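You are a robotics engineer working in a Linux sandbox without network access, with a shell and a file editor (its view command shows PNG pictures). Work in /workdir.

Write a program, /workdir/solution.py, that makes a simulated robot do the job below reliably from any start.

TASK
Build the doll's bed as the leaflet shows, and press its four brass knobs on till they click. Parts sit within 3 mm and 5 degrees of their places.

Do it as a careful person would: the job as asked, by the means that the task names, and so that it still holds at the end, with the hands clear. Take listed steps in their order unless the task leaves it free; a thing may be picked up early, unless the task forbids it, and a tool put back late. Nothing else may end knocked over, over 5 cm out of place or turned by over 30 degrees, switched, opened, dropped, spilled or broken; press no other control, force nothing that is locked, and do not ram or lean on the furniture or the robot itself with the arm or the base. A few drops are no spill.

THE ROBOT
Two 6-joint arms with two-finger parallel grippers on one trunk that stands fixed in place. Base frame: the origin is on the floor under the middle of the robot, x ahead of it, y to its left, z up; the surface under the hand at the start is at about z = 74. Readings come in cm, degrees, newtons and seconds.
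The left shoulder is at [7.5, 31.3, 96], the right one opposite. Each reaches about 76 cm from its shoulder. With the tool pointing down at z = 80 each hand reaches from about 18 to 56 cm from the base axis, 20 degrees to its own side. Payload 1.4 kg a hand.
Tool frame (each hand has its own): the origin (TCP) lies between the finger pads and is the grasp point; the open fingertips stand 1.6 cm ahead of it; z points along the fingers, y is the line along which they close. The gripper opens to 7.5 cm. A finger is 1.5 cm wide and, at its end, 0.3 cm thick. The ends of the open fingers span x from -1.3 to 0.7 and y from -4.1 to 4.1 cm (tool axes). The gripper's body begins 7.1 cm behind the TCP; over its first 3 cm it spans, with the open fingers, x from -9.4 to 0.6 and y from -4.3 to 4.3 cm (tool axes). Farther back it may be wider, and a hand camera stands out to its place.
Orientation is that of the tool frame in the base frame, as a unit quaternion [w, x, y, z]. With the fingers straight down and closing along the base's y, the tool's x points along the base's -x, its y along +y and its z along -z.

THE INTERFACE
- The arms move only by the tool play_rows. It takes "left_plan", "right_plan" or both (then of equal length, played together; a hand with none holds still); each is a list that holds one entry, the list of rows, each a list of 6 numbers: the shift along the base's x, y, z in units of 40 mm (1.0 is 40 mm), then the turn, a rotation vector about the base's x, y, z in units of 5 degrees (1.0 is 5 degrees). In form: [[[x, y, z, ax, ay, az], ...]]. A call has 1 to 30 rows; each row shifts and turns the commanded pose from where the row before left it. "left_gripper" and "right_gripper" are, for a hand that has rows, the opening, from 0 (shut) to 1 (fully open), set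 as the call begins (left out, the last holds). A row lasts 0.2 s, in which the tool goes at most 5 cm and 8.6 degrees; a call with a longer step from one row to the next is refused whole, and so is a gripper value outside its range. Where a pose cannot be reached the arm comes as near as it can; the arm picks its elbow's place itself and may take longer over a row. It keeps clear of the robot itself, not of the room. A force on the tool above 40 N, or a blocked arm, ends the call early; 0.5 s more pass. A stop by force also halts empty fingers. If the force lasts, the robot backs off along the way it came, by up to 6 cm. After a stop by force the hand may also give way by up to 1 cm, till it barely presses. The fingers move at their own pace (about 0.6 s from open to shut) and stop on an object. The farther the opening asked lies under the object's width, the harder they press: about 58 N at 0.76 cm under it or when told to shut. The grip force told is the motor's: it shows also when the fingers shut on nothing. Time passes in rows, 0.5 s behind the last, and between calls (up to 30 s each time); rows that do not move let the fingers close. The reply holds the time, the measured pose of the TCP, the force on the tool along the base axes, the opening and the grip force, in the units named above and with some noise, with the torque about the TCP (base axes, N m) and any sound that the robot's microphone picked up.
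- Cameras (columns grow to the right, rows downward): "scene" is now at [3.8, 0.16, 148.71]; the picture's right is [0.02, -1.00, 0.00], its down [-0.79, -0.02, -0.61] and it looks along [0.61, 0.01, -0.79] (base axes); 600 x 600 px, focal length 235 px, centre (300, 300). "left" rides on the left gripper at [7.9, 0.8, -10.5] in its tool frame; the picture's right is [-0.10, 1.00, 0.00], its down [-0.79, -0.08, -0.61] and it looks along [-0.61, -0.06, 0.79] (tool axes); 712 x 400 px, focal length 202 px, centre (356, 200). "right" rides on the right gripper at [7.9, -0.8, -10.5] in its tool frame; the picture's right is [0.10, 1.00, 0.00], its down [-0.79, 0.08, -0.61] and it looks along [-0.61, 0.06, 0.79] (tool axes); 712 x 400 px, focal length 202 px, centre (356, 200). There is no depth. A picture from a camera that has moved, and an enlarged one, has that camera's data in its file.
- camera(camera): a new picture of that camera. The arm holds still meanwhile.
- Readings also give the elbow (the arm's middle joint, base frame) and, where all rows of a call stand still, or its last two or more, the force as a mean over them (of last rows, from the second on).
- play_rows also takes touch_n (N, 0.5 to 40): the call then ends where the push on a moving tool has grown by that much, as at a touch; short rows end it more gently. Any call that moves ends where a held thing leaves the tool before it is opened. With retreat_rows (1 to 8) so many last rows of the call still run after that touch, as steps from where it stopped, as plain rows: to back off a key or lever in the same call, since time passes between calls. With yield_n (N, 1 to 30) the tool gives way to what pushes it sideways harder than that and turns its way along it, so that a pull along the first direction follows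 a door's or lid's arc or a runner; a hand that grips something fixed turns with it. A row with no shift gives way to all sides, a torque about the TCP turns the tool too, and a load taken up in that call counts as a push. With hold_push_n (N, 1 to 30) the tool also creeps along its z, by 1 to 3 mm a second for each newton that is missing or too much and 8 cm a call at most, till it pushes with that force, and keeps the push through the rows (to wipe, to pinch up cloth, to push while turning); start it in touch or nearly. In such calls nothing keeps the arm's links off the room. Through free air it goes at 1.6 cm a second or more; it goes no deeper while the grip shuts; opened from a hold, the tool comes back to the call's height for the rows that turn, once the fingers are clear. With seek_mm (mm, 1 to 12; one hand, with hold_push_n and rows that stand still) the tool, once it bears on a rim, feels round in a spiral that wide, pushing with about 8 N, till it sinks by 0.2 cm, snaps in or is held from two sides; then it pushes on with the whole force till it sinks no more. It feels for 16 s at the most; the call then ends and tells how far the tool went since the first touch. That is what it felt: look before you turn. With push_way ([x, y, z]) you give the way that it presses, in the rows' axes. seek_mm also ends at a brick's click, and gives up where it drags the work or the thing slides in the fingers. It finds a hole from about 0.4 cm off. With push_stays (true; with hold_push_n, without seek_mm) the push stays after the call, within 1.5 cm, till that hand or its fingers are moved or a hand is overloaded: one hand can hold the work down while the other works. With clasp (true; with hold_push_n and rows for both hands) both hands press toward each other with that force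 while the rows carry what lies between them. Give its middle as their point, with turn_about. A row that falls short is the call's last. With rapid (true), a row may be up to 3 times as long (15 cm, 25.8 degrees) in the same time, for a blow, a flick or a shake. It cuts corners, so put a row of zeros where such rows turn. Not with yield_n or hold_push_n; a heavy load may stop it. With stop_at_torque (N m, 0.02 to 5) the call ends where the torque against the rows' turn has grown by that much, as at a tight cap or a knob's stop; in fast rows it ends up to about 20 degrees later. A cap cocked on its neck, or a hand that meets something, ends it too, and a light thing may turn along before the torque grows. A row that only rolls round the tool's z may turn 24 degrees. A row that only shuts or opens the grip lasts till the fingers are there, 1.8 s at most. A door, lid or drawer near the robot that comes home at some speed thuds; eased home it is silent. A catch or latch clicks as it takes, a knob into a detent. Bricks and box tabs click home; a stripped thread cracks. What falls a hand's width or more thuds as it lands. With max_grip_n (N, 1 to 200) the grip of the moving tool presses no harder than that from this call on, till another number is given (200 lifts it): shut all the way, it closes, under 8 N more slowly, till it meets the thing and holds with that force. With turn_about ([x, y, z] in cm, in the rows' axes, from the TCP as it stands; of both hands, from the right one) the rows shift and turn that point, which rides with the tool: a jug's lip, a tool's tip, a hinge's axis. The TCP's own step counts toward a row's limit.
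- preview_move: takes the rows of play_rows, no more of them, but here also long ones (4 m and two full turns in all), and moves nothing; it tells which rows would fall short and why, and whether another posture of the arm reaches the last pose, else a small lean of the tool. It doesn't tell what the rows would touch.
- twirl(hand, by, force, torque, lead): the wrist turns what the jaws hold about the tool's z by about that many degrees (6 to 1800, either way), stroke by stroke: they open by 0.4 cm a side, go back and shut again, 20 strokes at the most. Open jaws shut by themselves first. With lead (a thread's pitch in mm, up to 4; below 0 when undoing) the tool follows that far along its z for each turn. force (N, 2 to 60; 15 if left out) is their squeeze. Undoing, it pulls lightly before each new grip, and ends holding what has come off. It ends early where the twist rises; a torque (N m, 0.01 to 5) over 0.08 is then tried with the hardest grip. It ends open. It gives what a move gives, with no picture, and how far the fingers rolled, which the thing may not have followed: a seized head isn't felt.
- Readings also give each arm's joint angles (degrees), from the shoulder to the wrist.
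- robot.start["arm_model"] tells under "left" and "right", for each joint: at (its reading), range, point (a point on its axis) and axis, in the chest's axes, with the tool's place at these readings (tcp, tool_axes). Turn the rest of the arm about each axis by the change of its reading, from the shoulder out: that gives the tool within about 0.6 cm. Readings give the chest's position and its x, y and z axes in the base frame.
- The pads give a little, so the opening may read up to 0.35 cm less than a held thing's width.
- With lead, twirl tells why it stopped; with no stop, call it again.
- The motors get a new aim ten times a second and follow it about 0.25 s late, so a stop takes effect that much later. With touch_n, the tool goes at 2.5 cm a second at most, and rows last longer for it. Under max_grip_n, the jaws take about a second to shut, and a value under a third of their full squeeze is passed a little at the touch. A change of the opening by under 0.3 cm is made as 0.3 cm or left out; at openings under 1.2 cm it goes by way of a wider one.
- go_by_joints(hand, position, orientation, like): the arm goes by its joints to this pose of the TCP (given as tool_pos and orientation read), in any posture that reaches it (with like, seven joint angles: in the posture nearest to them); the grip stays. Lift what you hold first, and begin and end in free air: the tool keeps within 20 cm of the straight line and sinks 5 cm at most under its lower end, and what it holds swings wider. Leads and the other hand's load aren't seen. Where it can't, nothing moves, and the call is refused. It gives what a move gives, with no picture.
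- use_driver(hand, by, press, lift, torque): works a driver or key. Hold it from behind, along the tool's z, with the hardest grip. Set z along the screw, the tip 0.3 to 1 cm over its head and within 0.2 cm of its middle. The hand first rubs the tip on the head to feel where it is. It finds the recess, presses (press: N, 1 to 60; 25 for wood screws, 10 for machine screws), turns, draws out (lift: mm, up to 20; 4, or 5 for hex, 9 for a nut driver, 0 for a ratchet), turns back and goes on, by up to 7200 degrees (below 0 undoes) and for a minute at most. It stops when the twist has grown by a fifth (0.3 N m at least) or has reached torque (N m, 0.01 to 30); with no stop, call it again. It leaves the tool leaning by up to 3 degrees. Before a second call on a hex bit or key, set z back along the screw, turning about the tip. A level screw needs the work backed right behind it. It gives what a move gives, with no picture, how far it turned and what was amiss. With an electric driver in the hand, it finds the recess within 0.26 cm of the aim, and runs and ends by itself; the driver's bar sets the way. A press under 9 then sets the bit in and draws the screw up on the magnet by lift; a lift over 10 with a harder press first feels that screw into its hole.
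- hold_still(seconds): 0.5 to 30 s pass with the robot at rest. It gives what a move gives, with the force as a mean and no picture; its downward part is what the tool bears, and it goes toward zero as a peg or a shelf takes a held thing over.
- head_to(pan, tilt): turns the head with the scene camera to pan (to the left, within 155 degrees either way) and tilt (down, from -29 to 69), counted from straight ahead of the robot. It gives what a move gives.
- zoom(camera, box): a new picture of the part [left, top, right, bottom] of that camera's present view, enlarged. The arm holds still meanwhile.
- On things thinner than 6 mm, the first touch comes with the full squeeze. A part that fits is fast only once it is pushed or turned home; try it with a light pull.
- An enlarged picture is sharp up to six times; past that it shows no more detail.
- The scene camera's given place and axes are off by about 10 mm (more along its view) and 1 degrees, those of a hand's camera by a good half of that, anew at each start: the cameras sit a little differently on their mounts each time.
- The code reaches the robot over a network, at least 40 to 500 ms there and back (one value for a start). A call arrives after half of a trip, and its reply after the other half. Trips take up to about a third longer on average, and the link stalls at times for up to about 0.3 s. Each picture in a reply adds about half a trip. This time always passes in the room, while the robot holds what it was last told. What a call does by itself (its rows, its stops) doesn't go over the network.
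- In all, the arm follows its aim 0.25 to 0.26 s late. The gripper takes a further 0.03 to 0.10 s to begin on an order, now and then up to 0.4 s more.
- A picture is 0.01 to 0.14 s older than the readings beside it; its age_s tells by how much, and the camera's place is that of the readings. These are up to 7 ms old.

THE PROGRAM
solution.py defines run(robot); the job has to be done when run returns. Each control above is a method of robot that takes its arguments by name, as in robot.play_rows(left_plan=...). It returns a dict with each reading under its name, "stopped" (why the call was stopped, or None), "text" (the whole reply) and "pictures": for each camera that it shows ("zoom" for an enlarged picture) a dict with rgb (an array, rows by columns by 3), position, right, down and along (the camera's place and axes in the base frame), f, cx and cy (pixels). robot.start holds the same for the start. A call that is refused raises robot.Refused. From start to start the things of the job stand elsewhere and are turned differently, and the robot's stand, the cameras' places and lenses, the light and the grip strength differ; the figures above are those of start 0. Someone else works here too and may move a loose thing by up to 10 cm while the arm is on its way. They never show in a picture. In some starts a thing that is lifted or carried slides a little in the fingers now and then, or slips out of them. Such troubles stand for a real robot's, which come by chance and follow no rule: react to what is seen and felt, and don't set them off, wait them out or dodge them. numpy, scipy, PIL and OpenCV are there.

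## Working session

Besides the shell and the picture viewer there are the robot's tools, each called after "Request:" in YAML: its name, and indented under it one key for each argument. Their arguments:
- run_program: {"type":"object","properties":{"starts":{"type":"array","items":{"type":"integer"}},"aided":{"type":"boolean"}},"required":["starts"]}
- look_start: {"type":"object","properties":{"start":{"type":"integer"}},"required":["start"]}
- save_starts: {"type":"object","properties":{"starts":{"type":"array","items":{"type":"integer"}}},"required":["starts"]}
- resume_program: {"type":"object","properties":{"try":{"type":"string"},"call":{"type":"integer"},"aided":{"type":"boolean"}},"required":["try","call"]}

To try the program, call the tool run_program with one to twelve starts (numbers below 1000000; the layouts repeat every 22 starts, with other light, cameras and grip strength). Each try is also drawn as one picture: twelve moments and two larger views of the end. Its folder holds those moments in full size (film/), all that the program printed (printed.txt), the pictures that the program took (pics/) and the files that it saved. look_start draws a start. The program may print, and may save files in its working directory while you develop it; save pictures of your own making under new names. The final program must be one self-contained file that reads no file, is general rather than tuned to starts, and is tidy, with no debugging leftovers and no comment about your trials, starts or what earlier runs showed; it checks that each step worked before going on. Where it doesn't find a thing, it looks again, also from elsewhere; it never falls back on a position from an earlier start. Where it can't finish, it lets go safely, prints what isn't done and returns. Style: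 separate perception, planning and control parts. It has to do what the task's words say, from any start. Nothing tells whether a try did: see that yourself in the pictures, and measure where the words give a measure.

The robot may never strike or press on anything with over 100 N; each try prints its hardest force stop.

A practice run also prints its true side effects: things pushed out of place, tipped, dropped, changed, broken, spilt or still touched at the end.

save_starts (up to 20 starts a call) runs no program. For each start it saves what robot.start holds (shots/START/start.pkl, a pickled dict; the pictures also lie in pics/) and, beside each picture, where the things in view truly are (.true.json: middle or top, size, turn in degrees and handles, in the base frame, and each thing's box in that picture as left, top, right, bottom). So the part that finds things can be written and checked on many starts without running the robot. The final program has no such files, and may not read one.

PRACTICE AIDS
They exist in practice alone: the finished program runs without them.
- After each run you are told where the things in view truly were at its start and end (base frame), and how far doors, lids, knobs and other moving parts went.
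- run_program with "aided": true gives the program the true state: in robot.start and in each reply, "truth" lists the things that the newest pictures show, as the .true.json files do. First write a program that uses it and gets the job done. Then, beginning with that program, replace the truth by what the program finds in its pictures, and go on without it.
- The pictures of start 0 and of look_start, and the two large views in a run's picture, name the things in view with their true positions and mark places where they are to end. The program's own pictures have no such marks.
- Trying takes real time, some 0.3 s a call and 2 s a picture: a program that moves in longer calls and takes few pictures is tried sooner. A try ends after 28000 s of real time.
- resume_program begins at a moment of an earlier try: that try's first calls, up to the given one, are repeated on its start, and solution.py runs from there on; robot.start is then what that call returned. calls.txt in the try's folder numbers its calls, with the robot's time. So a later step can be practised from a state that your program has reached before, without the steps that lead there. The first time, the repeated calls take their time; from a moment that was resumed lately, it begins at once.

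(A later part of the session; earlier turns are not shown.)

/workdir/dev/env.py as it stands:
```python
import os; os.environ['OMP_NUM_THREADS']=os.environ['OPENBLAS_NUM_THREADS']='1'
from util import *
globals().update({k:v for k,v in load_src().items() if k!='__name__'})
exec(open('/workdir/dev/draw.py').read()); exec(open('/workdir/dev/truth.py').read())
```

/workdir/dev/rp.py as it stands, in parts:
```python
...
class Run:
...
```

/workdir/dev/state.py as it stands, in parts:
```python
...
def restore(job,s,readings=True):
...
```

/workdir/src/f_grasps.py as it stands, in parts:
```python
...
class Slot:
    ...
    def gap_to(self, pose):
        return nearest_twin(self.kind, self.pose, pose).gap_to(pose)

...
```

```bash
cd /workdir && sed -n '880,962p;1215,1260p' runs/027_start72/log.txt | grep -v "  mv \| steer " | cut -c1-270; grep -n "def holder_slot" -A22 src/f_grasps.py
```

```text
 799 1169.8    steered 1 [1.2 0.6 0.7 0.  0.5 0.  1.3 0.6 0.3]
 804 1176.8    steered 5 [ 0.4  0.9 -0.  -0.   0.8 -0.   0.5 -0.3 -1.1]
 808 1176.8     FIT#136 v4 q0.75 | bed 0.11,0.1 | tall panel 0.25,1.0 q0.76/309 (41.28,15.79,91.97 y1.4 t2.1) | tool 0.02,0.1 | tool 0.12,0.1 | T(41.16,15.81,74.90 y1.7 t0.0) S[-0.52  0.15] -1.0  1.2s
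 808 1176.8    study off [ 0.12 -0.06  0.42  0.12  0.03  0.6 ] T[41.1, 15.6, 97.4] y-90.0 t3 d[-0.25 -0.01 -0.11] T[41.2, 15.5, 83.5] y-89.0 t0 d[ 0.04 -0.31 -0.03]
 809 1180.9    steered 1 [-0.4  0.5  0.4 -0.   0.8 -0.  -0.3  0.6 -0.7]
 813 1180.9     FIT#137 v4 q0.74 | bed 0.08,0.2 | tall panel 0.28,0.9 q0.79/301 (41.19,15.78,91.84 y1.5 t2.3) | tool 0.04,0.0 | tool 0.07,0.1 | T(41.12,15.82,74.90 y1.7 t0.0) S[-0.51  0.21] -1.1  1.3s
 813 1180.9    study off [ 0.07 -0.07  0.23  0.08 -0.02  0.53] T[41.1, 15.6, 97.3] y-90.0 t3 d[-0.2   0.01 -0.09] T[41.2, 15.5, 83.5] y-89.0 t0 d[ 0.08 -0.32 -0.03]
 816 1187.7    steered 3 [ 0.6 -1.1  0.4 -0.   0.5  0.   0.7 -0.4 -0.5]
 820 1187.7     FIT#138 v4 q0.75 | bed 0.11,0.2 | tall panel 0.27,1.1 q0.76/315 (40.93,15.92,91.83 y2.2 t1.1) | tool 0.01,0.0 | tool 0.09,0.2 | T(41.09,15.80,74.90 y1.6 t0.0) S[-0.45  0.13] -0.6  1.4s
 820 1187.7    study off [-0.16  0.2   0.33 -0.16  0.04  0.42] T[40.8, 15.9, 97.3] y-89.0 t2 d[-0.17  0.09 -0.08] T[41.2, 15.5, 83.5] y-89.0 t0 d[ 0.11 -0.3  -0.03]
 824 1196.2    steered 4 [ 0.4  0.2 -0.6  0.   0.7 -0.   0.4 -0.5 -0.5]
 828 1196.2     FIT#139 v4 q0.74 | bed 0.05,0.1 | tall panel 0.20,1.4 q0.72/411 (41.16,15.67,91.87 y-0.1 t2.3) | tool 0.01,0.0 | tool 0.06,0.1 | T(41.09,15.81,74.90 y1.8 t0.0) S[-0.52  0.11] -0.7  1.4s
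 828 1196.2    study off [ 0.06 -0.4   0.25  0.07  0.1   0.56] T[40.9, 15.7, 97.5] y-90.0 t2 d[-0.37  0.23  0.09] T[41.2, 15.5, 83.5] y-89.0 t0 d[ 0.11 -0.31 -0.03]
 833 1200.6    FIT#140 v4 q0.75 | bed 0.05,0.1 | tall panel 0.25,2.1 q0.78/302 (41.17,15.77,93.96 y1.9 t1.8) | tool 0.02,0.0 | tool 0.15,0.1 | T(41.11,15.80,74.90 y1.6 t0.0) S[-0.43  0.11] -0.7  1.2s
 833 1200.6    SETBACK the tall panel doesn't go in
 833 1200.6 ---- take_stock
 836 1213.5  anchor r [-0.2   0.02  0.02 -0.   -0.   -0.02]
 839 1213.5   FIT#141 v3 q0.74 | bed 0.60,0.4 | tall panel 0.54,1.5 q0.89/278 (45.86,-29.47,83.07 y-1.7 t3.2) | tool 0.26,0.7 | T(40.61,15.78,74.90 y0.6 t0.0) S[-0.02 -0.11] -0.3 POOR ['short panel(52.22,-31.30,75.50 y25.4 t0.0)q0.19/311'] 1.2s
 839 1213.5  study off [-1.82  1.14  4.94 -1.79  1.6   5.8 ] T[46.7, -29.6, 88.7] y-92.0 t3 d[ 0.54 -0.06  0.09]
 843 1217.9   FIT#142 v3 q0.68 | bed 0.11,0.1 | tall panel 0.44,3.9 q0.89/230 (46.76,-30.97,78.20 y0.3 t2.3) | tool 0.23,0.3 | T(40.61,15.90,74.90 y0.5 t0.0) S[-0.01 -0.13] -0.2 POOR ['short panel(52.33,-31.05,75.50 y27.6 t0.0)q0.19/308'] 1.2s
 843 1217.9  study off [-0.9  -0.09  0.8  -0.89 -0.17  0.2 ] T[47.6, -31.1, 83.4] y-90.0 t2 d[ 1.05 -0.07 -0.34]
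 846 1224.3  steered 3 [-0.2  1.5 -2.1  0.   1.  -0.  -0.9 -0.   0.9]
 852 1233.0  steered 6 [ 0.3 -0.3 -0.4  0.   0.2  0.   0.   0.5  0.8]
 855 1233.0   FIT#143 v3 q0.71 | bed 0.15,0.1 | tall panel 0.21,1.1 q0.88/234 (48.10,-30.93,78.08 y-0.1 t1.5) | tool 0.11,0.1 | T(40.58,15.78,74.90 y0.5 t0.0) S[-0.04 -0.12] -0.3 POOR ['short panel(52.57,-31.11,75.50 y27.8 t0.0)q0.22/331'] 1.2s
 855 1233.0  study off [ 0.43 -0.1   0.58  0.44 -0.08  0.18] T[48.6, -31.0, 82.8] y-90.0 t6 d[ 0.65 -0.06 -0.83]
 856 1236.6  steered 1 [ 0.8  0.  -0.9  0.   0.1 -0.   1.   0.1 -0.1]
 859 1236.6   FIT#144 v3 q0.71 | bed 0.05,0.1 | tall panel 0.41,4.5 q0.83/203 (48.01,-30.86,78.57 y0.1 t5.0) | tool 0.06,0.1 | T(40.60,15.75,74.90 y0.5 t0.0) S[-0.02 -0.12] -0.3 POOR ['short panel(52.64,-31.11,75.50 y29.2 t0.0)q0.19/338'] 1.1s
 859 1236.6  study off [ 0.32 -0.    1.55  0.38 -0.05  0.19] T[48.3, -31.0, 82.9] y-90.0 t7 d[ 0.78 -0.11 -1.2 ]
 862 1243.0  steered 3 [ 0.   1.   0.2  0.   0.4  0.  -0.2  0.3  1.1]
 865 1243.0   FIT#145 v3 q0.71 | bed 0.03,0.1 | tall panel 0.54,2.3 q0.91/147 (48.24,-30.86,78.36 y-0.6 t2.7) | tool 0.06,0.1 | T(40.60,15.77,74.90 y0.5 t0.0) S[-0.02 -0.11] -0.3 POOR ['short panel(52.81,-31.09,75.50 y29.7 t0.0)q0.15/340'] 1.2s
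 865 1243.0  study off [ 0.57 -0.09  1.01  0.58  0.05  0.31] T[48.5, -31.0, 82.4] y-90.0 t11 d[ 0.51 -0.08 -1.51]
 869 1250.7  steered 4 [-0.6  4.6 -1.8 -0.   0.8 -0.  -1.2  3.   0. ]
 872 1250.7   FIT#146 v3 q0.71 | bed 0.09,0.0 | tall panel 0.65,5.7 q0.83/231 (47.74,-30.91,77.69 y0.2 t4.3) | tool 0.09,0.1 | T(40.59,15.71,74.90 y0.5 t0.0) S[-0.02 -0.12] -0.3 POOR ['short panel(52.76,-31.06,75.50 y29.0 t0.0)q0.17/340'] 1.1s
 872 1250.7  study off [ 0.05 -0.04 -0.6   0.1  -0.1   0.58] T[48.3, -31.0, 82.3] y-90.0 t13 d[ 0.14 -0.07 -0.93]
 876 1254.6  FIT#147 v3 q0.72 | bed 0.06,0.1 | tall panel 0.70,6.1 q0.81/225 (47.39,-30.61,79.30 y0.8 t10.7) | tool 0.11,0.2 | T(40.61,15.79,74.90 y0.5 t0.0) S[-0.01 -0.13] -0.3 POOR ['short panel(53.00,-31.03,75.50 y29.3 t0.0)q0.14/327'] 1.1s
 876 1254.6  SETBACK the tall panel doesn't go back in its holder
 876 1254.6 ---- take_stock
1110 1504.9   study off [-0.56 -0.26 -0.26 -0.55 -0.13 -0.85] T[48.3, -30.9, 82.8] y-91.0 t4 d[1.41 0.13 0.11]
1110 1504.9   dip 0.07
1113 1504.9    FIT#183 v3 q0.74 | bed 0.12,0.1 | tall panel 0.25,3.5 q0.79/133 (47.34,-31.04,77.23 y-0.6 t5.7) | tool 0.03,0.0 | T(40.59,15.67,74.90 y0.5 t0.0) S[-0.05 -0.12] -0.3  0.8s
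1113 1504.9   study off [-0.35 -0.28  0.3  -0.28 -0.12 -1.24] T[48.3, -30.9, 82.8] y-91.0 t4 d[1.5  0.15 0.04]
1114 1510.4   dip 0.29
1117 1510.4    FIT#184 v3 q0.76 | bed 0.04,0.1 | tall panel 0.73,3.8 q0.83/132 (48.23,-31.10,79.04 y-0.9 t11.1) | tool 0.04,0.1 | T(40.63,15.73,74.90 y0.6 t0.0) S[-0.06 -0.13] -0.3  0.9s
1117 1510.4   study off [ 0.42 -0.38  2.84  0.71 -0.13 -0.16] T[48.7, -30.9, 84.0] y-91.0 t2 d[ 1.54  0.2  -0.49]
1117 1510.4  ENTER False
1121 1518.4  steered 4 [-5.7 -0.6 -6.6 -0.   0.  -0.1 -7.2 -0.2 -2.1]
1124 1518.4   FIT#185 v3 q0.75 | bed 0.12,0.1 | tall panel 1.79,11.5 q0.79/244 (48.49,-30.90,77.20 y0.2 t8.4) | tool 0.13,0.3 | T(40.62,15.63,74.90 y0.5 t0.0) S[-0.01 -0.13] -0.2 POOR ['short panel(50.37,-30.79,75.50 y33.9 t0.0)q0.35/328'] 0.9s
1124 1518.4  study off [ 0.74 -0.02 -1.64  0.91 -0.09  0.64] T[49.9, -30.7, 84.0] y-90.0 t10 d[0.6  0.15 1.31]
1128 1526.0  steered 4 [-1.  -0.4  0.4 -0.  -0.3  0.   0.2  0.7 -0.2]
1131 1526.0   FIT#186 v3 q0.75 | bed 0.07,0.1 | tall panel 0.13,1.7 q0.85/144 (47.75,-30.81,78.07 y0.2 t1.1) | tool 0.12,0.2 | T(40.63,15.70,74.90 y0.5 t0.0) S[-0.04 -0.12] -0.3 POOR ['short panel(50.33,-30.77,75.50 y34.2 t0.0)q0.36/319'] 0.8s
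1131 1526.0  study off [ 0.08  0.07  0.52  0.09 -0.    0.22] T[48.3, -30.7, 84.8] y-90.0 t3 d[0.66 0.14 1.18]
1133 1530.7  steered 2 [ 0.7 -0.8 -0.   0.   0.2  0.   0.4  0.4  1. ]
1136 1530.7   FIT#187 v3 q0.75 | bed 0.05,0.1 | tall panel 0.10,0.4 q0.87/142 (47.78,-30.84,78.02 y0.2 t1.1) | tool 0.02,0.1 | T(40.62,15.71,74.90 y0.5 t0.0) S[-0.03 -0.12] -0.3 POOR ['short panel(50.37,-30.78,75.50 y34.1 t0.0)q0.37/331'] 0.9s
1136 1530.7  study off [ 0.12  0.04  0.47  0.12 -0.04  0.17] T[48.4, -30.7, 84.7] y-90.0 t3 d[0.73 0.17 1.13]
1137 1534.2   dip -0.25
1140 1534.2    FIT#188 v3 q0.74 | bed 0.06,0.1 | tall panel 0.58,4.9 q0.79/250 (47.44,-30.92,76.42 y-0.3 t5.3) | tool 0.04,0.1 | T(40.62,15.68,74.90 y0.5 t0.0) S[-0.04 -0.13] -0.2  0.8s
1140 1534.2   study off [-0.25 -0.12 -1.99 -0.19 -0.04 -0.57] T[48.1, -30.7, 83.7] y-90.0 t4 d[0.15 0.2  1.75]
1140 1534.2  ENTER True
1141 1537.9  room 3.37 1.40
1142 1539.1  grip 3.37 -> 3.42
1145 1546.7  anchor r [-0.16  0.03 -0.02 -0.04  0.07 -0.01]
1145 1546.7  SURVEY
1149 1546.7   FIT#189 v1 q0.79 | bed 0.06,0.1 | T(40.60,15.66,74.90 y0.6 t0.0) S[-0.08 -0.07] -0.4 POOR ['short panel(50.64,-30.90,75.50 y33.9 t0.0)q0.22/117', 'tall panel(47.77,-30.75,75.50 y0.3 t0.0)q0.12/150'] 0.4s
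1149 1546.7   FORGET short panel (50.64,-30.90,75.50 y33.9 t0.0)
1149 1546.7   FORGET tall panel (47.77,-30.75,75.50 y0.3 t0.0)
278:def holder_slot(kind, pose):
279-    """The place in the holder from which a panel was taken."""
280-    slot = Slot("holder", kind, [], flat_pose(*pose.p, pose.yaw))
281-    slot.top = slot.entry = SOLIDS["holder"].high[2] - HOLDER_FLOOR
282-    slot.hover = slot.top + 2.2
283-    return slot
284-
285-
286-def bed_slots(site):
287-    """The slots in the leaflet's order, for a bed about a site whose y points to the tall end."""
288-    tall = Slot("tall end", "tall end", [], site @ Pose(EY * END_SPACING / 2))
289-    short = Slot("short end", "short end", [tall], Pose(-EY * END_SPACING))
290-    ends = {"tall": tall, "short": short}
291-    rails = [RailSlot(f"{side} rail", "rail", [short, tall], Pose((x, 0, RAIL_Z)))
292-             for side, x in (("far", RAIL_X), ("near", -RAIL_X))]
293-    slats = [Slot(f"slat {k + 3}", "slat", rails[::-1], Pose((k * SLAT_PITCH, 0, SLAT_Z - RAIL_Z)))
294-             for k in (2, -2, 1, -1, 0)]
295-    panels = [Slot(f"{name} panel", f"{name} panel", [end], Pose(EZ * PANEL_Z)) for name, end in ends.items()]
296-    knobs = [Slot(f"{side} knob of the {name} end", "knob", [end], Pose((x, 0, POST_TOP[name] + KNOB_MIDDLE)))
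297-             for side, x in (("far", PEG_X), ("near", -PEG_X)) for name, end in ends.items()]
298-    return [tall, short] + rails + slats + panels + knobs
```

```bash
cd /workdir && python dev/rp.py 027_start72 113 141:0 143:0 143:2 && echo ok
```

```text
ok
```

View /tmp/l.png

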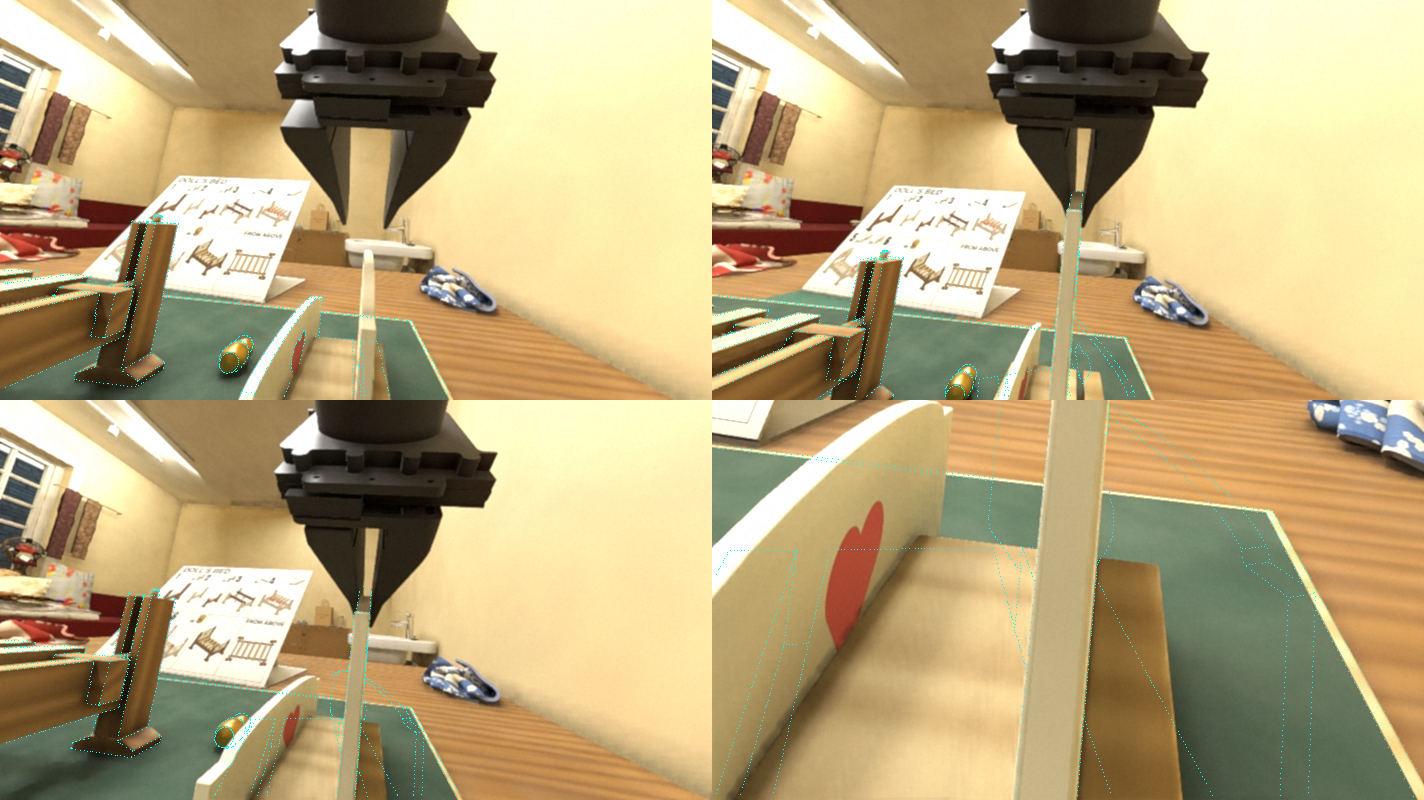

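```bash
cd /workdir && cat > /tmp/t80.py <<'E'
import sys; sys.path.insert(0,'/workdir/dev')
from rp import *
np.set_printoptions(precision=2,suppress=True,linewidth=200)
def fp(p): return f'({p.p[0]:.2f},{p.p[1]:.2f},{p.p[2]:.2f} y{p.yaw:.1f} t{p.tilt:.1f})'
for name in sys.argv[1:]:
    r=Run(name); W=r.W; last=None
    for k,f in r.fits.items():
        restore(r.job,f['after']); ps=[p.pose for p in W.parts if p.kind=='short panel' and p.slot is None and p.parent is None]+[W.holder.pose]*(W.holder is not None)
        if last is None or len(ps)!=len(last) or any(a.gap_to(b)[0]>.6 or a.gap_to(b)[1]>2.5 for a,b in zip(ps,last)): print(name,k,f['arm'],len(f['views']),*map(fp,ps)); last=ps
E
python /tmp/t80.py 027_start72 027_start20 027_start21 027_start49 027_start52 | head -90; sed -n '/^class Part/,/^def /p' src/*.py | head -70; grep -n "def looseness" -A16 src/*.py
```

```text
027_start72 0 left 1 (47.82,-26.07,75.50 y1.6 t0.0) (47.84,-28.45,74.90 y-0.3 t0.0)
027_start72 19 left 3 (47.78,-25.75,75.50 y-1.0 t0.0) (47.77,-28.31,74.90 y0.2 t0.0)
027_start72 113 right 1 (47.96,-25.89,75.50 y-0.3 t0.0) (47.74,-28.24,74.90 y2.9 t0.0)
027_start72 115 right 4 (48.62,-26.55,75.50 y2.3 t0.0) (47.71,-28.14,74.90 y3.0 t0.0)
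027_start72 117 right 4 (49.26,-27.10,75.50 y6.0 t0.0) (47.83,-28.23,74.90 y2.2 t0.0)
027_start72 119 right 4 (49.39,-27.51,75.50 y8.6 t0.0) (47.95,-28.54,74.90 y1.6 t0.0)
027_start72 122 right 4 (49.96,-28.29,75.50 y10.4 t0.0) (48.32,-28.78,74.90 y3.1 t0.0)
027_start72 124 right 4 (50.56,-29.09,75.50 y13.3 t0.0) (48.36,-28.49,74.90 y5.8 t0.0)
027_start72 126 right 4 (51.16,-29.73,75.50 y15.4 t0.0) (48.08,-28.09,74.90 y3.8 t0.0)
027_start72 128 right 4 (51.57,-30.23,75.50 y15.5 t0.0) (48.04,-27.97,74.90 y4.4 t0.0)
027_start72 130 right 4 (51.91,-30.75,75.50 y16.6 t0.0) (47.85,-28.03,74.90 y4.2 t0.0)
027_start72 132 right 4 (51.96,-31.06,75.50 y19.3 t0.0) (47.75,-27.94,74.90 y6.8 t0.0)
027_start72 135 right 4 (52.07,-31.29,75.50 y22.9 t0.0) (47.61,-27.93,74.90 y12.2 t0.0)
027_start72 137 right 4 (52.01,-31.33,75.50 y24.5 t0.0) (47.30,-27.95,74.90 y15.5 t0.0)
027_start72 139 right 4 (52.07,-31.27,75.50 y25.8 t0.0) (47.06,-27.88,74.90 y20.6 t0.0)
027_start72 143 right 3 (52.57,-31.11,75.50 y27.8 t0.0) (47.00,-27.91,74.90 y17.4 t0.0)
027_start72 146 right 3 (52.76,-31.06,75.50 y29.0 t0.0) (47.34,-28.10,74.90 y13.5 t0.0)
027_start72 149 right 3 (52.89,-30.95,75.50 y29.2 t0.0) (47.24,-28.30,74.90 y10.1 t0.0)
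027_start72 151 right 3 (53.09,-30.71,75.50 y33.2 t0.0) (47.38,-28.18,74.90 y9.5 t0.0)
027_start72 153 right 3 (53.18,-30.37,75.50 y36.6 t0.0) (47.64,-28.29,74.90 y8.4 t0.0)
027_start72 160 right 3 (52.55,-30.43,75.50 y37.0 t0.0) (47.67,-28.38,74.90 y9.5 t0.0)
027_start72 164 right 3 (51.99,-30.44,75.50 y36.0 t0.0) (47.75,-28.20,74.90 y6.6 t0.0)
027_start72 165 right 3 (51.89,-30.47,75.50 y35.4 t0.0) (47.68,-28.32,74.90 y1.9 t0.0)
027_start72 171 right 3 (51.21,-30.44,75.50 y34.3 t0.0) (47.85,-28.18,74.90 y0.4 t0.0)
027_start72 176 right 3 (50.60,-30.55,75.50 y33.4 t0.0) (47.82,-28.24,74.90 y0.6 t0.0)
027_start72 190 left 1 (47.57,-28.22,74.90 y-1.8 t0.0)
027_start20 0 left 1 (48.08,-32.41,75.50 y-0.4 t0.0) (48.01,-34.97,74.90 y179.4 t0.0)
027_start20 75 left 4 (47.95,-32.06,75.50 y-1.8 t0.0) (47.71,-34.44,74.90 y178.8 t0.0)
027_start20 85 right 1 (48.13,-32.36,75.50 y-0.5 t0.0) (48.16,-34.85,74.90 y179.6 t0.0)
027_start20 98 right 1 (48.27,-34.69,74.90 y179.1 t0.0)
027_start21 0 left 1 (54.99,-31.85,75.50 y-0.0 t0.0) (54.90,-34.42,74.90 y-0.0 t0.0)
027_start21 89 left 4 (54.82,-31.56,75.50 y-1.7 t0.0) (54.54,-33.93,74.90 y0.1 t0.0)
027_start21 93 left 1 (55.25,-32.02,75.50 y0.1 t0.0) (54.91,-33.93,74.90 y2.1 t0.0)
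027_start21 104 right 1 (54.96,-34.18,74.90 y-0.2 t0.0)
027_start49 0 left 1 (49.64,-15.81,75.50 y-0.3 t0.0) (49.57,-18.34,74.90 y-0.4 t0.0)
027_start49 61 left 4 (49.51,-15.52,75.50 y-3.2 t0.0) (49.59,-18.21,74.90 y-0.6 t0.0)
027_start49 67 left 4 (49.62,-15.65,75.50 y-0.5 t0.0) (49.56,-18.17,74.90 y-0.5 t0.0)
027_start49 97 left 4 (49.43,-15.49,75.50 y-3.3 t0.0) (49.52,-18.12,74.90 y-0.4 t0.0)
027_start49 112 right 1 (49.70,-17.90,74.90 y0.2 t0.0)
027_start52 0 left 1 (47.23,-50.92,75.50 y-0.9 t0.0) (47.28,-53.33,74.90 y-0.1 t0.0)
027_start52 36 left 3 (47.35,-51.57,75.50 y0.8 t0.0) (47.12,-52.98,74.90 y0.1 t0.0)
027_start52 49 right 1 (47.12,-51.36,75.50 y4.5 t0.0) (47.17,-53.27,74.90 y0.2 t0.0)
027_start52 53 right 4 (47.13,-51.25,75.50 y2.0 t0.0) (47.25,-53.02,74.90 y-1.3 t0.0)
027_start52 96 right 4 (47.29,-51.23,75.50 y-0.6 t0.0) (47.24,-53.16,74.90 y-0.1 t0.0)
027_start52 112 left 4 (47.24,-50.85,75.50 y2.0 t0.0) (47.24,-53.19,74.90 y0.4 t0.0)
027_start52 129 right 1 (47.49,-50.87,75.50 y-0.7 t0.0) (47.23,-53.35,74.90 y0.2 t0.0)
027_start52 142 right 1 (47.33,-53.29,74.90 y-0.5 t0.0)
class Part(Frame):
    """A thing of the job, with the uncertainty of its pose in its parent's axes."""

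    def __init__(self, kind, pose):
        super().__init__(pose, None, SOLIDS[kind])
        self.kind, self.family, self.slot = kind, family(kind), None
        self.set_loose(pose)

    def set_loose(self, pose, leeway=1.0):
        """Takes the part as lying by itself at a pose."""
        self.place(pose)
        self.doubt = on_table(0.12, 7 / self.solid.radius) * leeway

    @property
    def middle(self):
        return self.pose(self.solid.centre)

    def corners(self, margin=0.0):
        return self.pose(self.solid.box(margin))


def floor_at(board, x, y):
src/d_find.py:98:def looseness(kind, pose, tilting=False):
src/d_find.py-99-    """How a resting part may differ from a rough guess."""
src/d_find.py-100-    if kind == "knob":
src/d_find.py-101-        tilt = 12 if tilting or pose.tilt > 120 else 3
src/d_find.py-102-        return freedom((0.4, 0.4, 0.3 * tilting), (tilt, tilt, 15))
src/d_find.py-103-    turn = np.radians(45 / SOLIDS[kind].radius)
src/d_find.py-104-    along = np.diag([1.1, 0.5, 0.4 * tilting, 0.05 * tilting, 0.6 * turn * tilting, turn])
src/d_find.py-105-    return np.kron(np.eye(2), rot(EZ, pose.yaw)) @ along[:, along.any(0)]
src/d_find.py-106-
src/d_find.py-107-
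src/d_find.py-108-class Finder:
src/d_find.py-109-    """Finds parts in one view: by colour and contrast first, then by fitting their edges."""
src/d_find.py-110-
src/d_find.py-111-    NEUTRAL = 0.4
src/d_find.py-112-    SURE = 0.66
src/d_find.py-113-
src/d_find.py-114-    def __init__(self, view, board, known, felt):
```

```bash
cd /workdir && sed -n 1,60p src/g_plan.py && sed -n 110,412p src/g_plan.py
```

```text
# ======================================================================================
# Planning: reach, clearance, routes and the order of moves
# ======================================================================================

class Carry:
    """One pick and put: the tool's pose at the pick, and the part's pose when let go."""

    def __init__(self, part, arm, grasp, pick, release, cost):
        self.part, self.arm, self.grasp, self.pick, self.release = part, arm, grasp, pick, release
        self.cost, self.settled = cost, None


def cheapest(carries):
    return min((carry for carry in carries if carry), key=lambda carry: carry.cost, default=None)


def gap_between(part, bodies):
    balls = part.solid.balls
    return (box_gaps(part.pose(balls[:, :3]), bodies) - balls[:, 3]).min()


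def stacked(poses):
    return np.array([pose.p for pose in poses]), np.array([pose.R for pose in poses])


def chained(a, b):
    """Each pose of one stack chained with each of another."""
    return (a[0][..., None, :] + np.einsum("...ij,nj->...ni", a[1], b[0]), a[1][..., None, :, :] @ b[1])


class Planner:
    LIFT, LOW_LIFT, FALL = 5.0, 2.8, 0.2
    PLAY = 0.55
    LOW_MARGIN, HIGH_MARGIN = np.array([4, 4, 15, 4, 4, 4]), np.array([4, 4, 9, 4, 4, 4])
    TRANSIT_GAP = 2.2
    BEAM = screen((-6, 6, -10, 10, 0, 70))  # along the scene camera's line of sight
    HAND_ROOM = screen((-10, 12, -5, 5, -20, 2))

    def __init__(self, world):
        self.world = world
        behind = BOARD_HALF[0] + 2
        keep_out = screen((behind, 70, -25, 25, -1, 8), (behind + 2, 70, -25, 25, -1, 27),
                          (behind + 2, 70, -80, 80, -1, 4), (-60, 70, -100, -70, -1, 100))
        self.fixtures = [Frame(Pose(), world.board, keep_out),
                         Frame(Pose(), None, screen(*(np.transpose(b).ravel() for b in TRUNK_BOXES)))]
        self.slots, self.reserved, self.random = [], [], np.random.default_rng(0)

    def obstacles(self, *without):
        return [thing for thing in self.world.things if thing not in without] + self.fixtures

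    @contextlib.contextmanager
    def only(self, parts):
        """Plans as if there were no other parts than these."""
        everything, self.world.parts = self.world.parts, parts
        yield
        self.world.parts = everything

    def last_slot(self, kind):
            gap = self.clearance(arm, np.array([low, (2 * low + high) / 3, high]), opening, obstacles).min(0)
            gap = np.minimum(gap, self.clearance(arm, low, width, []))
            own[within] += np.where(gap > 0.2, 2 * ramp(gap, 0.55, 0.2), np.inf)
        cost[pick] = own
        return cost

    def options(self, arm, kind, grasps, poses, rise, obstacles=None, picking=False):
        """For each pose of a part and each grasp: the least cost, and the symmetry that gives it."""
        turns, extra = zip(*symmetries(kind))
        p, R = chained(chained(stacked(poses), stacked(turns)),
                       stacked([grasp.approach if picking else grasp.local for grasp in grasps]))
        jaws = [((grasp.span if picking else grasp.width) + 2 * self.PLAY, grasp.width) for grasp in grasps]
        cost = np.zeros(p.shape[:-1])
        for jaw in set(jaws):
            same = np.all(np.equal(jaws, jaw), 1)
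            cost[..., same] = self.rate(arm, p[:, :, same], R[:, :, same], *jaw, rise, obstacles)
        cost += np.array(extra)[:, None]
        return cost.min(1), cost.argmin(1)

    def picks(self, part, arm, grasps, obstacles, rise=LIFT):
        """The grasps that can take a part as it lies, each with its cost and tool pose, best first."""
        if not grasps:
            return []
        cost, turn = self.options(arm, part.kind, grasps, [part.pose], rise, obstacles, picking=True)
        turns = symmetries(part.kind)
        return sorted(((c + grasp.cost, grasp, part.pose @ turns[k][0] @ grasp.approach)
                       for c, k, grasp in zip(cost[0], turn[0], grasps) if np.isfinite(c)), key=first)

    def _carry(self, part, arm, picks, pose, rise, obstacles):
        if not picks:
            return None
        put, turn = self.options(arm, part.kind, [grasp for _, grasp, _ in picks], [pose], rise, obstacles)
        k = np.argmin(total := put[0] + [cost for cost, _, _ in picks])
        release = pose @ symmetries(part.kind)[turn[0, k]][0]
        return Carry(part, arm, *picks[k][1:], release, total[k]) if np.isfinite(total[k]) else None

    @staticmethod
    def _grasps(part, rough):
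        return (rough_grasps if rough else grasps_of)(part.kind, nearest_roll(part.kind, part.pose))

    def direct(self, part, slot, rough=False, ghosts=(), exact=True):
        """The cheapest way of taking a part to its slot in one grip, or None."""
        if rough and part.kind == "knob":
            return None
        grasps = self._grasps(part, rough)
        at_pick, at_put = (self.obstacles(*w) + list(ghosts) if exact else None for w in ((), (part,)))
        return cheapest(self._carry(part, arm, self.picks(part, arm, grasps, at_pick), slot.pose,
                                    HOVER[part.kind], at_put) for arm in self.world.arms)

    def handle(self, part, ghosts=()):
        """The best grasp on a part of the bed, to press it or to shift it; or None."""
        grasps = pressing_grasps() if part.kind == "knob" else grasps_of(part.kind)
        return cheapest(Carry(part, arm, grasp, tool, part.pose, cost) for arm in self.world.arms for cost, grasp, tool
                        in self.picks(part, arm, grasps, self.obstacles() + list(ghosts), self.LOW_LIFT)[:1])

    def straddle(self, rail, slot):
        """The best stand for the fingers about a rail that has to be shunted to its seat; or None."""
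        pose, obstacles = slot.upright(rail.pose), self.obstacles(rail)
        for grasps in shunting_grasps(slot.hitch(rail.pose)):
            tools, width, carries = [pose @ grasp.local for grasp in grasps], grasps[0].width, []
            for arm in self.world.arms:
                costs = self.rate(arm, *stacked(tools), width + 3.3, width, self.LOW_LIFT, obstacles)
                carries += [Carry(rail, arm, grasp, tool, rail.pose, cost + grasp.cost)
                            for grasp, tool, cost in zip(grasps, tools, costs) if np.isfinite(cost)]
            if carries:
                return cheapest(carries)
        return None

    def room_before(self, kind):
        """What the bed takes up on the felt by the time that parts of a kind have their turn."""
        if family(kind) == "end" or kind == "rail" and self.slots[1].part is None:
            return self.ghosts(self.slots[:{"tall end": 0, "short end": 1, "rail": 2}[kind]])
        middle = self.slots[0].pose.toward(self.slots[1].pose, 0.5)
        return [Frame(middle, None, screen((-9.6, 9.6, -16.1, 16.1, 0, 7.5)))] + self.ghosts(self.slots[:2])

    def _spots(self, part, obstacles, count=300):
        """Free places on the felt, each as the pose of letting go, the pose after, and a cost."""
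        random, board, solid = self.random, self.world.board.pose, part.solid
        roll = nearest_roll(part.kind, part.pose)
        if part.kind == "knob":
            rolls, count = ([(90, 90), (117, 90), (132, 90)], count) if roll > 90 else ([(90, 90)], count // 2)
        elif part.family == "end" or roll == 0:
            rolls = [(0, 0)]
        else:
            rolls = [(roll - 53 * np.sign(roll), roll - 90 * np.sign(roll)), (roll, roll)]
        tries = count * (60 if part.kind == "rail" else 15)
        shares = random.random((tries, 2)) ** (1.6, 1)
        middles = board(np.c_[2 - BOARD_HALF + shares * (2 * BOARD_HALF - (9, 4)), np.zeros(tries)])
        yaws = random.uniform(0, 360, tries)
        lying = resting(part.kind, rot(EX, rolls[0][1]), 0, 0, 0)
        spread = lying(solid.balls[:, :3]) @ np.swapaxes(spin(2, yaws), 1, 2)
        borne = middles[:, None] + spread * (0.7 if part.kind in BARS else 1)
        inside = np.all(np.abs(board.inv(borne)[..., :2]) < BOARD_HALF - 2, (1, 2))
        gaps = np.zeros(tries)
        gaps[inside] = np.min([box_gaps((middles[:, None] + spread)[inside] + EZ * rise, obstacles) - solid.balls[:, 3]
                               for rise in (0, self.LIFT)], (0, 2))
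        spots = []
        for angles in rolls:
            topples = angles[0] != angles[1]
            for k in np.flatnonzero(gaps > 1.8 + 1.2 * topples)[:count // len(rolls)]:
                release, after = (resting(part.kind, rot(EZ, yaws[k]) @ rot(EX, roll), *middles[k]) for roll in angles)
                spots.append((release.shifted(EZ * self.FALL * (1 + topples)), after, 1.5 * ramp(gaps[k], 6, 1.8)))
        return spots

    def park(self, part, slot, rough=False, for_long=False):
        """A carry to a free place from which the part goes best to its slot, or None."""
        arms, kind = self.world.arms, part.kind
        picks = [self.picks(part, arm, self._grasps(part, rough), self.obstacles()) for arm in arms]
        bed = self.room_before(kind) + self.reserved if for_long else []
        spots = self._spots(part, self.obstacles(part) + bed) if any(picks) and part.family != "panel" else []
        if not spots:
            return None
        release, settled, crowding = zip(*spots)
        earlier = self.ghosts(self.slots[:self.slots.index(slot)])
        fixed = self.obstacles(*self.world.loose(), self.world.holder) + earlier
        seated = Part(kind, slot.pose)
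        puts = [self.picks(seated, arm, grasps_of(kind), fixed, HOVER[kind]) for arm in arms]

        def legs(ends, poses):
            cost = np.full((len(arms), len(poses)), np.inf)
            for k, (arm, own) in enumerate(zip(arms, ends)):
                if own:
                    before, grasps, _ = zip(*own[:14])
                    cost[k] = (self.options(arm, kind, grasps, poses, self.LIFT)[0] + before).min(1)
            return cost

        there, onward = legs(picks, release), legs(puts, settled)
        away = np.array([[norm((pose.p - arm.linkage.base)[:2]) for pose in settled] for arm in arms])
        detour = (12 + away.max(0) / 20 + 10 * ramp(away.min(0), 44, 62)
                  + [abs(nearest_roll(kind, pose)) / 15 * (kind != "knob") for pose in settled])
        hopeful, safe = (there.min(0) + ahead + crowding for ahead in (np.minimum(onward.min(0), detour), detour))
        best = None
        for k in dict.fromkeys([*np.argsort(hopeful)[:40], *np.argsort(safe)[:20]]):
            if hopeful[k] >= (best.cost - 0.7 if best else np.inf):
                continue
            a, b = there[:, k].argmin(), onward[:, k].argmin()
            carry = self._carry(part, arms[a], picks[a][:30], release[k], self.LIFT, self.obstacles(part))
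            after = Part(kind, settled[k])
            if carry and not (for_long and self.in_the_way(after)):
                again = self.picks(after, arms[b], [grasp for _, grasp, _ in puts[b]],
                                   self.obstacles(part) + earlier + [after])
                ahead = {grasp: cost - grasp.cost for cost, grasp, _ in puts[b]}
                carry.settled = settled[k]
                carry.cost += min([detour[k]] + [cost + ahead[grasp] for cost, grasp, _ in again]) + crowding[k]
                best = cheapest((best, carry))
        return best

    def put_aside(self, part, arm, origin, taken_at):
        """A carry that takes a held part to a free place on the felt, or back to where it lay.

        Where its grip allows neither, the tool goes back to where it took the part.
        """
        grasp, obstacles = Grasp(part.local.inv, arm.opening, 0), self.obstacles(part)
        aloft = 50 * (origin.p[2] > self.world.BOARD_LEVEL + 2.5)
        spots = [((taken_at @ part.local).shifted(EZ * 2 * self.FALL), origin, 99),
                 (origin.shifted(EZ * self.FALL), origin, 1.5 + aloft)]
        spots += self._spots(part, obstacles + self.room_before(part.kind))
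        cost, turn = self.options(arm, part.kind, [grasp], [spot[0] for spot in spots], self.LIFT, obstacles)
        k = np.argmin(cost[:, 0] + [spot[2] for spot in spots])
        carry = Carry(part, arm, grasp, None, spots[k][0] @ symmetries(part.kind)[turn[k, 0]][0], cost[k, 0])
        carry.settled = spots[k][1]
        return carry

    def next_carry(self, parts, slot, for_long=False):
        """The best next move toward filling a slot with one of these parts, or None."""
        best = None
        for parking, rough, extra in ((False, False, 0), (True, False, 2), (False, True, 2), (True, True, 5)):
            if best and best.cost < extra + 3 or for_long and not parking:
                continue
            carry = cheapest(self.park(part, slot, rough, for_long) if parking else self.direct(part, slot, rough)
                             for part in parts)
            if carry:
                carry.cost += 2 * parking
            best = cheapest((best, carry))
        return best

    def hindrances(self, slot):
        """The other loose parts that keep the hands from those for a slot; the room that they take is reserved."""
        others = [part for part in self.world.loose() if part.kind != slot.kind and part.family != "panel"]
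        with self.only([part for part in self.world.parts if part not in others]):
            carry = self.next_carry(self.world.loose(slot.kind), slot)
        if carry is None:
            return []
        tools = [carry.pick, carry.release @ carry.grasp.local]
        self.reserved = [Frame(tool, None, self.HAND_ROOM) for tool in tools]
        q, opening = carry.arm.calibration.solve(*stacked(tools)), carry.grasp.span + 2 * self.PLAY
        return [part for part in others if self.clearance(carry.arm, q, opening, [part], floor=False).min() < 0.5]

    def in_the_way(self, part):
        """Whether a loose part lies in the bed's room, or so near that it couldn't be taken later."""
        room = self.room_before(part.kind)
        gap = gap_between(part, room)
        if part.family in ("panel", "holder") or gap > 12:
            return False
        if gap < (4 if part.family == "end" else 1.2):
            return True
        turn = self.slots.index(self.last_slot(part.kind)) - (part.kind == "rail" and self.slots[1].part is None)
        before = [Frame(slot.actual, None, SOLIDS[slot.kind]) for slot in self.slots[:turn]]
        now, then = (min([9] + [pick[0] for arm in self.world.arms for pick in
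                                self.picks(part, arm, self._grasps(part, False), self.fixtures + bed)[:1]])
                     for bed in ([], before))
        return then > now + 3 or then == 9

    def choose_site(self):
        """Lays the bed along the board's near edge, where it takes the fewest moves to build."""
        board, ranked = self.world.board.pose, []
        for y in np.arange(-26, 26.1, 1.5):
            self.slots = bed_slots(board @ Pose((10.4 - BOARD_HALF[0], y, 0)))
            if max(abs(slot.pose.p[1]) for slot in self.slots[:2]) < 40:
                ranked.append((self._site_cost(), self.slots))
        ranked.sort(key=first)
        best = (np.inf, ranked[0][1])
        for cost, self.slots in ranked:
            if cost < best[0]:
                best = min(best, (cost + self._reach_cost(), self.slots), key=first)
        self.slots = best[1]
        self.world.bed.local = self.slots[0].pose.toward(self.slots[1].pose, 0.5)

    def _site_cost(self):
        cost = 0.0
        for thing in self.world.things:
            weight = {"rail": 8, "end": 0, "panel": 100, "holder": 100}.get(thing.family, 4)
            if weight:
                gap = gap_between(thing, self.room_before(thing.kind))
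                cost += weight * ramp(gap, 3.0 if weight == 100 else 6.0, 1.2)
            if thing.family in ("end", "rail", "slat"):
                carry = self.direct(thing, self.last_slot(thing.kind), exact=False)
                cost += min(carry.cost if carry else np.inf, 6)
        return cost

    def _reach_cost(self):
        """The cost of the steps that leave no choice: the far rail, the panels and the far knobs."""
        ends, rail = self.ghosts(self.slots[:2]), Part("rail", self.slots[2].pose)
        costs = [min([60] + [pick[0] for arm in self.world.arms for pick in
                             self.picks(rail, arm, grasps_of("rail"), ends + self.fixtures, HOVER["rail"])[:1]])]
        panels = self.world.loose("tall panel") + self.world.loose("short panel")
        for k, panel in enumerate(panels):
            with self.only(panels[k:]):
                carry = self.direct(panel, self.last_slot(panel.kind), ghosts=ends)
            costs.append(carry.cost if carry else 60)
        for slot in self.slots[11:13]:
            with self.only([]):
                carry = self.handle(Part("knob", slot.pose), ends)
            costs.append(2.2 * carry.cost if carry else 60)
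        return sum(costs)

    def vantage(self, arm, pose, opening, load=None):
        """Joint angles at or near a tool pose, with room for the errors that only a look takes away."""
        offsets = np.mgrid[-3:3.1:1.5, -3:3.1:1.5, 0:4.1:2].reshape(3, -1).T
        offsets = offsets[np.argsort(np.linalg.norm(offsets, axis=1))]
        q = arm.calibration.solve(pose.p + offsets * np.array([1, 0.5])[:, None, None], pose.R + 0 * offsets[..., None])
        within = np.all(arm.linkage.room(q) > 2, 0)
        if not within.any():
            return q[0, 0]
        gaps, midway = self.clearance(arm, q[:, within], opening, self.obstacles(load), load)
        merit = np.minimum(gaps, self.TRANSIT_GAP + 0.3) - 0.15 * np.linalg.norm(offsets[within], axis=1)
        merit -= 1.5 * ramp(q[0, within, 2], 40, 24)
        return q[0, within][np.argmax(merit - 5 * (midway < min(gaps[0], 1.0) - 0.1))]

    def _other_arm(self, arm):
        return [body for other in self.world.arms if other is not arm for body in other.bodies]

    def lookout(self, arm, slot):
        """Joint angles from which the idle arm's camera sees a joint from the side, or None."""
        focus = joint_points(slot.kind, slot.gate) + EZ * 0.3
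        middle, side = focus.mean(0), np.sign(arm.linkage.base[1])
        bearing, height, away, roll, askance = (values.ravel() for values in np.meshgrid(
            side * np.arange(45, 151, 15), (15, 25, 35, 47), (30, 38, 48, 60), (-45, 0, 45), (-32, 0, 32)))
        R = spin(2, bearing + 180) @ spin(1, 90 + height) @ spin(2, roll)
        ways, R = -R[..., 2], R @ spin(0, askance) @ rot(EY, 18)
        eyes = middle + ways * away[:, None]
        q = arm.calibration.solve(eyes - R @ arm.camera.local.p, R)
        sight = unit(self.world.scene.pose.p - middle)
        merit = np.linalg.norm(cross(ways, sight), axis=1) * np.minimum(1, 42 / away) - 0.15 * self._strain(arm, q)
        merit -= 0.05 * (askance != 0)
        if slot.kind in PANELS:  # seen squarely, a plate doesn't show how it is turned
            merit -= 0.36 * ramp(np.abs(ways @ slot.pose.R[:, 1]), 0.7, 1)
        q, eyes, merit = (values[np.isfinite(merit)] for values in (q, eyes, merit))
        if not len(q):
            return None
        working = self._other_arm(arm)
        screens = working + [part for part in self.world.parts
                             if part.slot and part.slot not in slot.supports]
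        points, eyes = np.tile(focus, (len(q), 1)), np.repeat(eyes, len(focus), 0)
        hidden = np.any([body.solid.hides(body.pose.inv(points), body.pose.inv(eyes), 0.4) for body in screens], 0)
        merit -= 0.6 * hidden.reshape(len(q), -1).mean(1) + 0.0008 * np.abs(q - arm.q).max(1)
        lowered = [Frame(body.pose.shifted(-EZ * HOVER[slot.kind]), None, body.solid) for body in working]
        beam = Frame(Pose(middle, swing(EZ, sight)), None, self.BEAM)
        rooms = [self.clearance(arm, q, arm.opening, bodies, floor=False)
                 for bodies in (self.obstacles(), working + lowered, [beam])]
        merit -= 0.2 * ramp(rooms[1], 9, 5) + 0.3 * ramp(rooms[2], 3, -2)
        clear = (rooms[0] > 3) & (rooms[1] > 5) & (rooms[2] > -2)
        return q[clear][np.argmax(merit[clear])] if clear.any() else None

    def route(self, arm, goal, opening, load=None):
        """Joint waypoints from where the arm is to a goal, clear of everything; or None."""
        overhung = [body for body in self.fixtures[:1] if load is not None and gap_between(load, [body]) < 0.5]
        obstacles = [body for body in self.obstacles(load) if body not in overhung] + self._other_arm(arm)
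        start = arm.q
        ends = self.clearance(arm, np.array([start, goal]), opening, obstacles, load)
        tools = [arm.calibration.pose(q) for q in (start, goal)]

        def raised(q, tool):
```

```bash
cd /workdir && cat src/h_drive.py
```

```text
# ======================================================================================
# Control: driving the soft joints
# ======================================================================================

class Setback(Exception):
    """A step didn't work; the job goes on from what it then finds."""


class Link:
    """The connection to the robot; keeps the newest readings and counts the knobs heard to snap on."""

    def __init__(self, robot):
        self.robot, self.readings, self.clicks = robot, dict(robot.start), 0

    def call(self, name, **arguments):
        try:
            reply = getattr(self.robot, name)(**arguments)
        except self.robot.Refused as refusal:
            raise Setback(f"{name} was refused: {refusal}") from refusal
        self.readings = {**self.readings, **reply}
        heard = " ".join(line for line in reply["text"].splitlines() if line.startswith("heard"))
        self.clicks += ("snap" in heard or "click" in heard) - ("pop" in heard)
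        return reply

    def picture(self, camera, box=None):
        if box is None:
            return self.call("camera", camera=camera)["pictures"][camera]
        return self.call("zoom", camera=camera, box=[int(v) for v in box])["pictures"]["zoom"]


def eased(rows):
    """Shares of a way, one for each row, that begin and end slowly."""
    return (1 - np.cos(np.linspace(0, np.pi, max(1, int(np.ceil(rows))) + 1)[1:])) / 2


class Drive:
    """Moves one arm along joint paths.

    A joint moves only when its aim leads it by more than its friction, so the aim runs ahead by
    that much and is put back on the joint at the end, which keeps it from creeping on. Friction
    grows with the load and is uneven, so the leads are corrected by what each move falls short:
    a little for good, and more for as long as the joint stays near that angle.
    """

    FRICTION = np.array([0.6, 0.58, 0.7, 1.6, 1.26, 0.98])
    FRICTION_BY_LOAD = np.array([0, 0.96, 0.45, 0, 0, 0])
    DROOP = np.array([0, -0.35, -0.25, -0.1, 0, 0])
    SCATTER = np.array([0.1, 0.16, 0.36, 0.24, 0.13, 0.11])
    STIFFNESS = np.array([80, 80, 80, 10, 10, 10])  # N m per radian
    ROW_SHIFT, ROW_TURN = 4.6, 8.0
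    OVER_FRICTION = 1.15

    def __init__(self, link, side):
        self.link, self.side = link, side
        self.linkage = Linkage(link.readings["arm_model"][side], link.readings["chest position"])
        self.aim, self.adrift, self.plays = self.q, True, 0
        self.lasting, self.passing, self.learnt_at = np.zeros((2, 6)), np.zeros((2, 6)), self.q

    def reading(self, name):
        return self.link.readings[f"{self.side}_{name}"]

    def _kept(self, q):
        return np.exp(-np.abs(q - self.learnt_at) / 1.5)

    def leads(self, q):
        """By how much the aims have to lead at these angles: forward, and backward."""
        friction = self.FRICTION + self.FRICTION_BY_LOAD * np.abs(np.r_[0, self.linkage.levers(q), 0])
        return self.DROOP + [friction, -friction] + self.lasting + self._kept(q) * self.passing

    def idle(self, q):
        """The aims that leave the joints at rest at these angles."""
        return q + self.DROOP + self.lasting.mean(0)

    @property
    def q(self):
        """Joint angles, sharpened by the finer reading of the tool's pose."""
        q = self.linkage.from_reading(self.reading("joint angles"))
        w, x, y, z = self.reading("orientation")
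        read = Pose(self.reading("tool_pos"), Rotation.from_quat([x, y, z, w]).as_matrix())
        noise = np.r_[np.full(3, 0.012), np.full(3, 0.0009), np.full(6, 0.04)]
        rows = np.vstack([self.linkage.jacobian(q), np.eye(6)]) / noise[:, None]
        miss = np.r_[self.linkage.pose(q).twist_to(read), np.zeros(6)] / noise
        return q + np.linalg.lstsq(rows, miss, rcond=None)[0]

    def anchor(self, q):
        """Sets the aim outright; returns False if the robot refuses that and it stays as it was."""
        pose = self.linkage.pose(q)
        x, y, z, w = Rotation.from_matrix(pose.R).as_quat().tolist()
        self.plays = 0
        try:
            self.link.call("go_by_joints", hand=self.side, position=pose.p.tolist(), orientation=[w, x, y, z],
                           like=[float(angle) for angle in self.reading("joint angles")])
        except Setback:
            return False
        self.aim, self.adrift = np.array(q, float), False
        return True

    def refresh(self):
        """Rids the aim of the small errors that rows add up to."""
        if self.plays > 15:
            self.anchor(self.idle(self.q))

    def _rows_needed(self, a, b):
        shift, turn = self.linkage.pose(a).gap_to(self.linkage.pose(b))
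        return max(shift / self.ROW_SHIFT, turn / self.ROW_TURN, np.abs(b - a).max() / 12)

    def play(self, aims, opening=None, **options):
        """Plays joint aims as rows; returns why the arm stopped short, or None."""
        chain = [self.aim]
        for aim in np.clip(aims, self.linkage.low + 0.3, self.linkage.high - 0.3):
            count = max(1, int(np.ceil(self._rows_needed(chain[-1], aim))))
            chain.extend(np.linspace(chain[-1], aim, count + 1)[1:])
        poses = [self.linkage.pose(aim) for aim in chain]
        twists = np.array([a.twist_to(b) for a, b in zip(poses, poses[1:])])
        rows = np.c_[twists[:, :3] / 4, np.degrees(twists[:, 3:]) / 5]
        if opening is not None:
            options[f"{self.side}_gripper"] = float(np.clip(opening / FULL_OPENING, 0, 1))
        for begin in range(0, len(rows), 30):
            part = rows[begin:begin + 30]
            reply = self.link.call("play_rows", **{f"{self.side}_plan": [part.tolist()]}, **options)
            self.aim, self.plays = chain[begin + len(part)], self.plays + 1
            if reply["stopped"] or "out of reach" in reply["text"]:
                self.aim, self.adrift = self.q, True
                return reply["stopped"] or "a pose was out of reach"
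        return None

    def grip(self, opening):
        return self.play([self.aim], opening)

    def follow(self, path, opening=None, adapt=True):
        """Goes through joint angles, one set for each row."""
        start = turning = self.q
        aims, ways = [], np.zeros(6)
        for q in path:
            moving = np.abs(q - turning) > 0.03
            ways, turning = np.where(moving, np.sign(q - turning), ways), np.where(moving, q, turning)
            aims.append(np.select([ways > 0, ways < 0], list(q + self.leads(q)), self.idle(q)))
        stopped = self.play(aims + aims[-1:] + [self.idle(path[-1])], opening)
        if adapt and not stopped:
            self._adapt(ways, path[-1], np.abs(self.q - start) < 0.08)
        return stopped

    def _adapt(self, ways, goal, stuck):
        short, used = np.clip(goal - self.q, -0.6, 0.6), np.array([ways > 0, ways < 0])
        gain = np.where(stuck, 0.95 * used, 0.6 * used + 0.2 * used[::-1])
        self.passing = np.clip(self._kept(goal) * self.passing + gain * short, -0.9, 0.9)
        self.lasting = np.clip(self.lasting + 0.06 * used * ~stuck * short, -0.5, 0.5)
        self.learnt_at = goal

    def travel(self, waypoints, opening=None):
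        """Goes straight, by the joints, from waypoint to waypoint."""
        if self.adrift:
            self.anchor(self.q - (0, 3, 0, 0, 0, 0))
        legs = zip([self.q] + waypoints, waypoints)
        path = [a + share * (b - a) for a, b in legs for share in eased(self._rows_needed(a, b) / 0.62)]
        stopped = self.follow(path, opening)
        if not stopped:
            self.refresh()
        return stopped

    def bearing(self, q, force, torque):
        """The aims with which the tool, held at these angles, exerts a force and a torque."""
        torques = np.degrees(np.r_[force / 100, torque] @ self.linkage.jacobian(q))
        return self.idle(q) + np.degrees(torques / self.STIFFNESS)

    def bear_down(self, forces, rocking):
        """Pushes down with one force after another till a click is heard, then eases off.

        A push that is a little askew jams, so meanwhile the tool rocks with a torque that goes round.
        """
        q, clicks = self.q, self.link.clicks
        torques = [rot(EZ, 60 * k) @ rocking + 0.4 * (-1) ** k * EZ for k in range(6)] + [np.zeros(3)]
        stopped = self.play([self.bearing(q, -forces[0] * EZ, torques[-1])])
        for newtons in forces:
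            if stopped or self.link.clicks > clicks:
                break
            aims = [self.bearing(q, -self.OVER_FRICTION * newtons * EZ, torque) for torque in torques]
            stopped = self.play(np.repeat(aims, 2, 0), hold_push_n=newtons, push_way=[0, 0, -1])
            if self.reading("contact_force")[2] < newtons - 13:  # under the load the robot has dropped the aim
                self.aim, stopped = self.q, True
        if not self.anchor(self.idle(self.q)):
            self.play([self.idle(self.q)])
```

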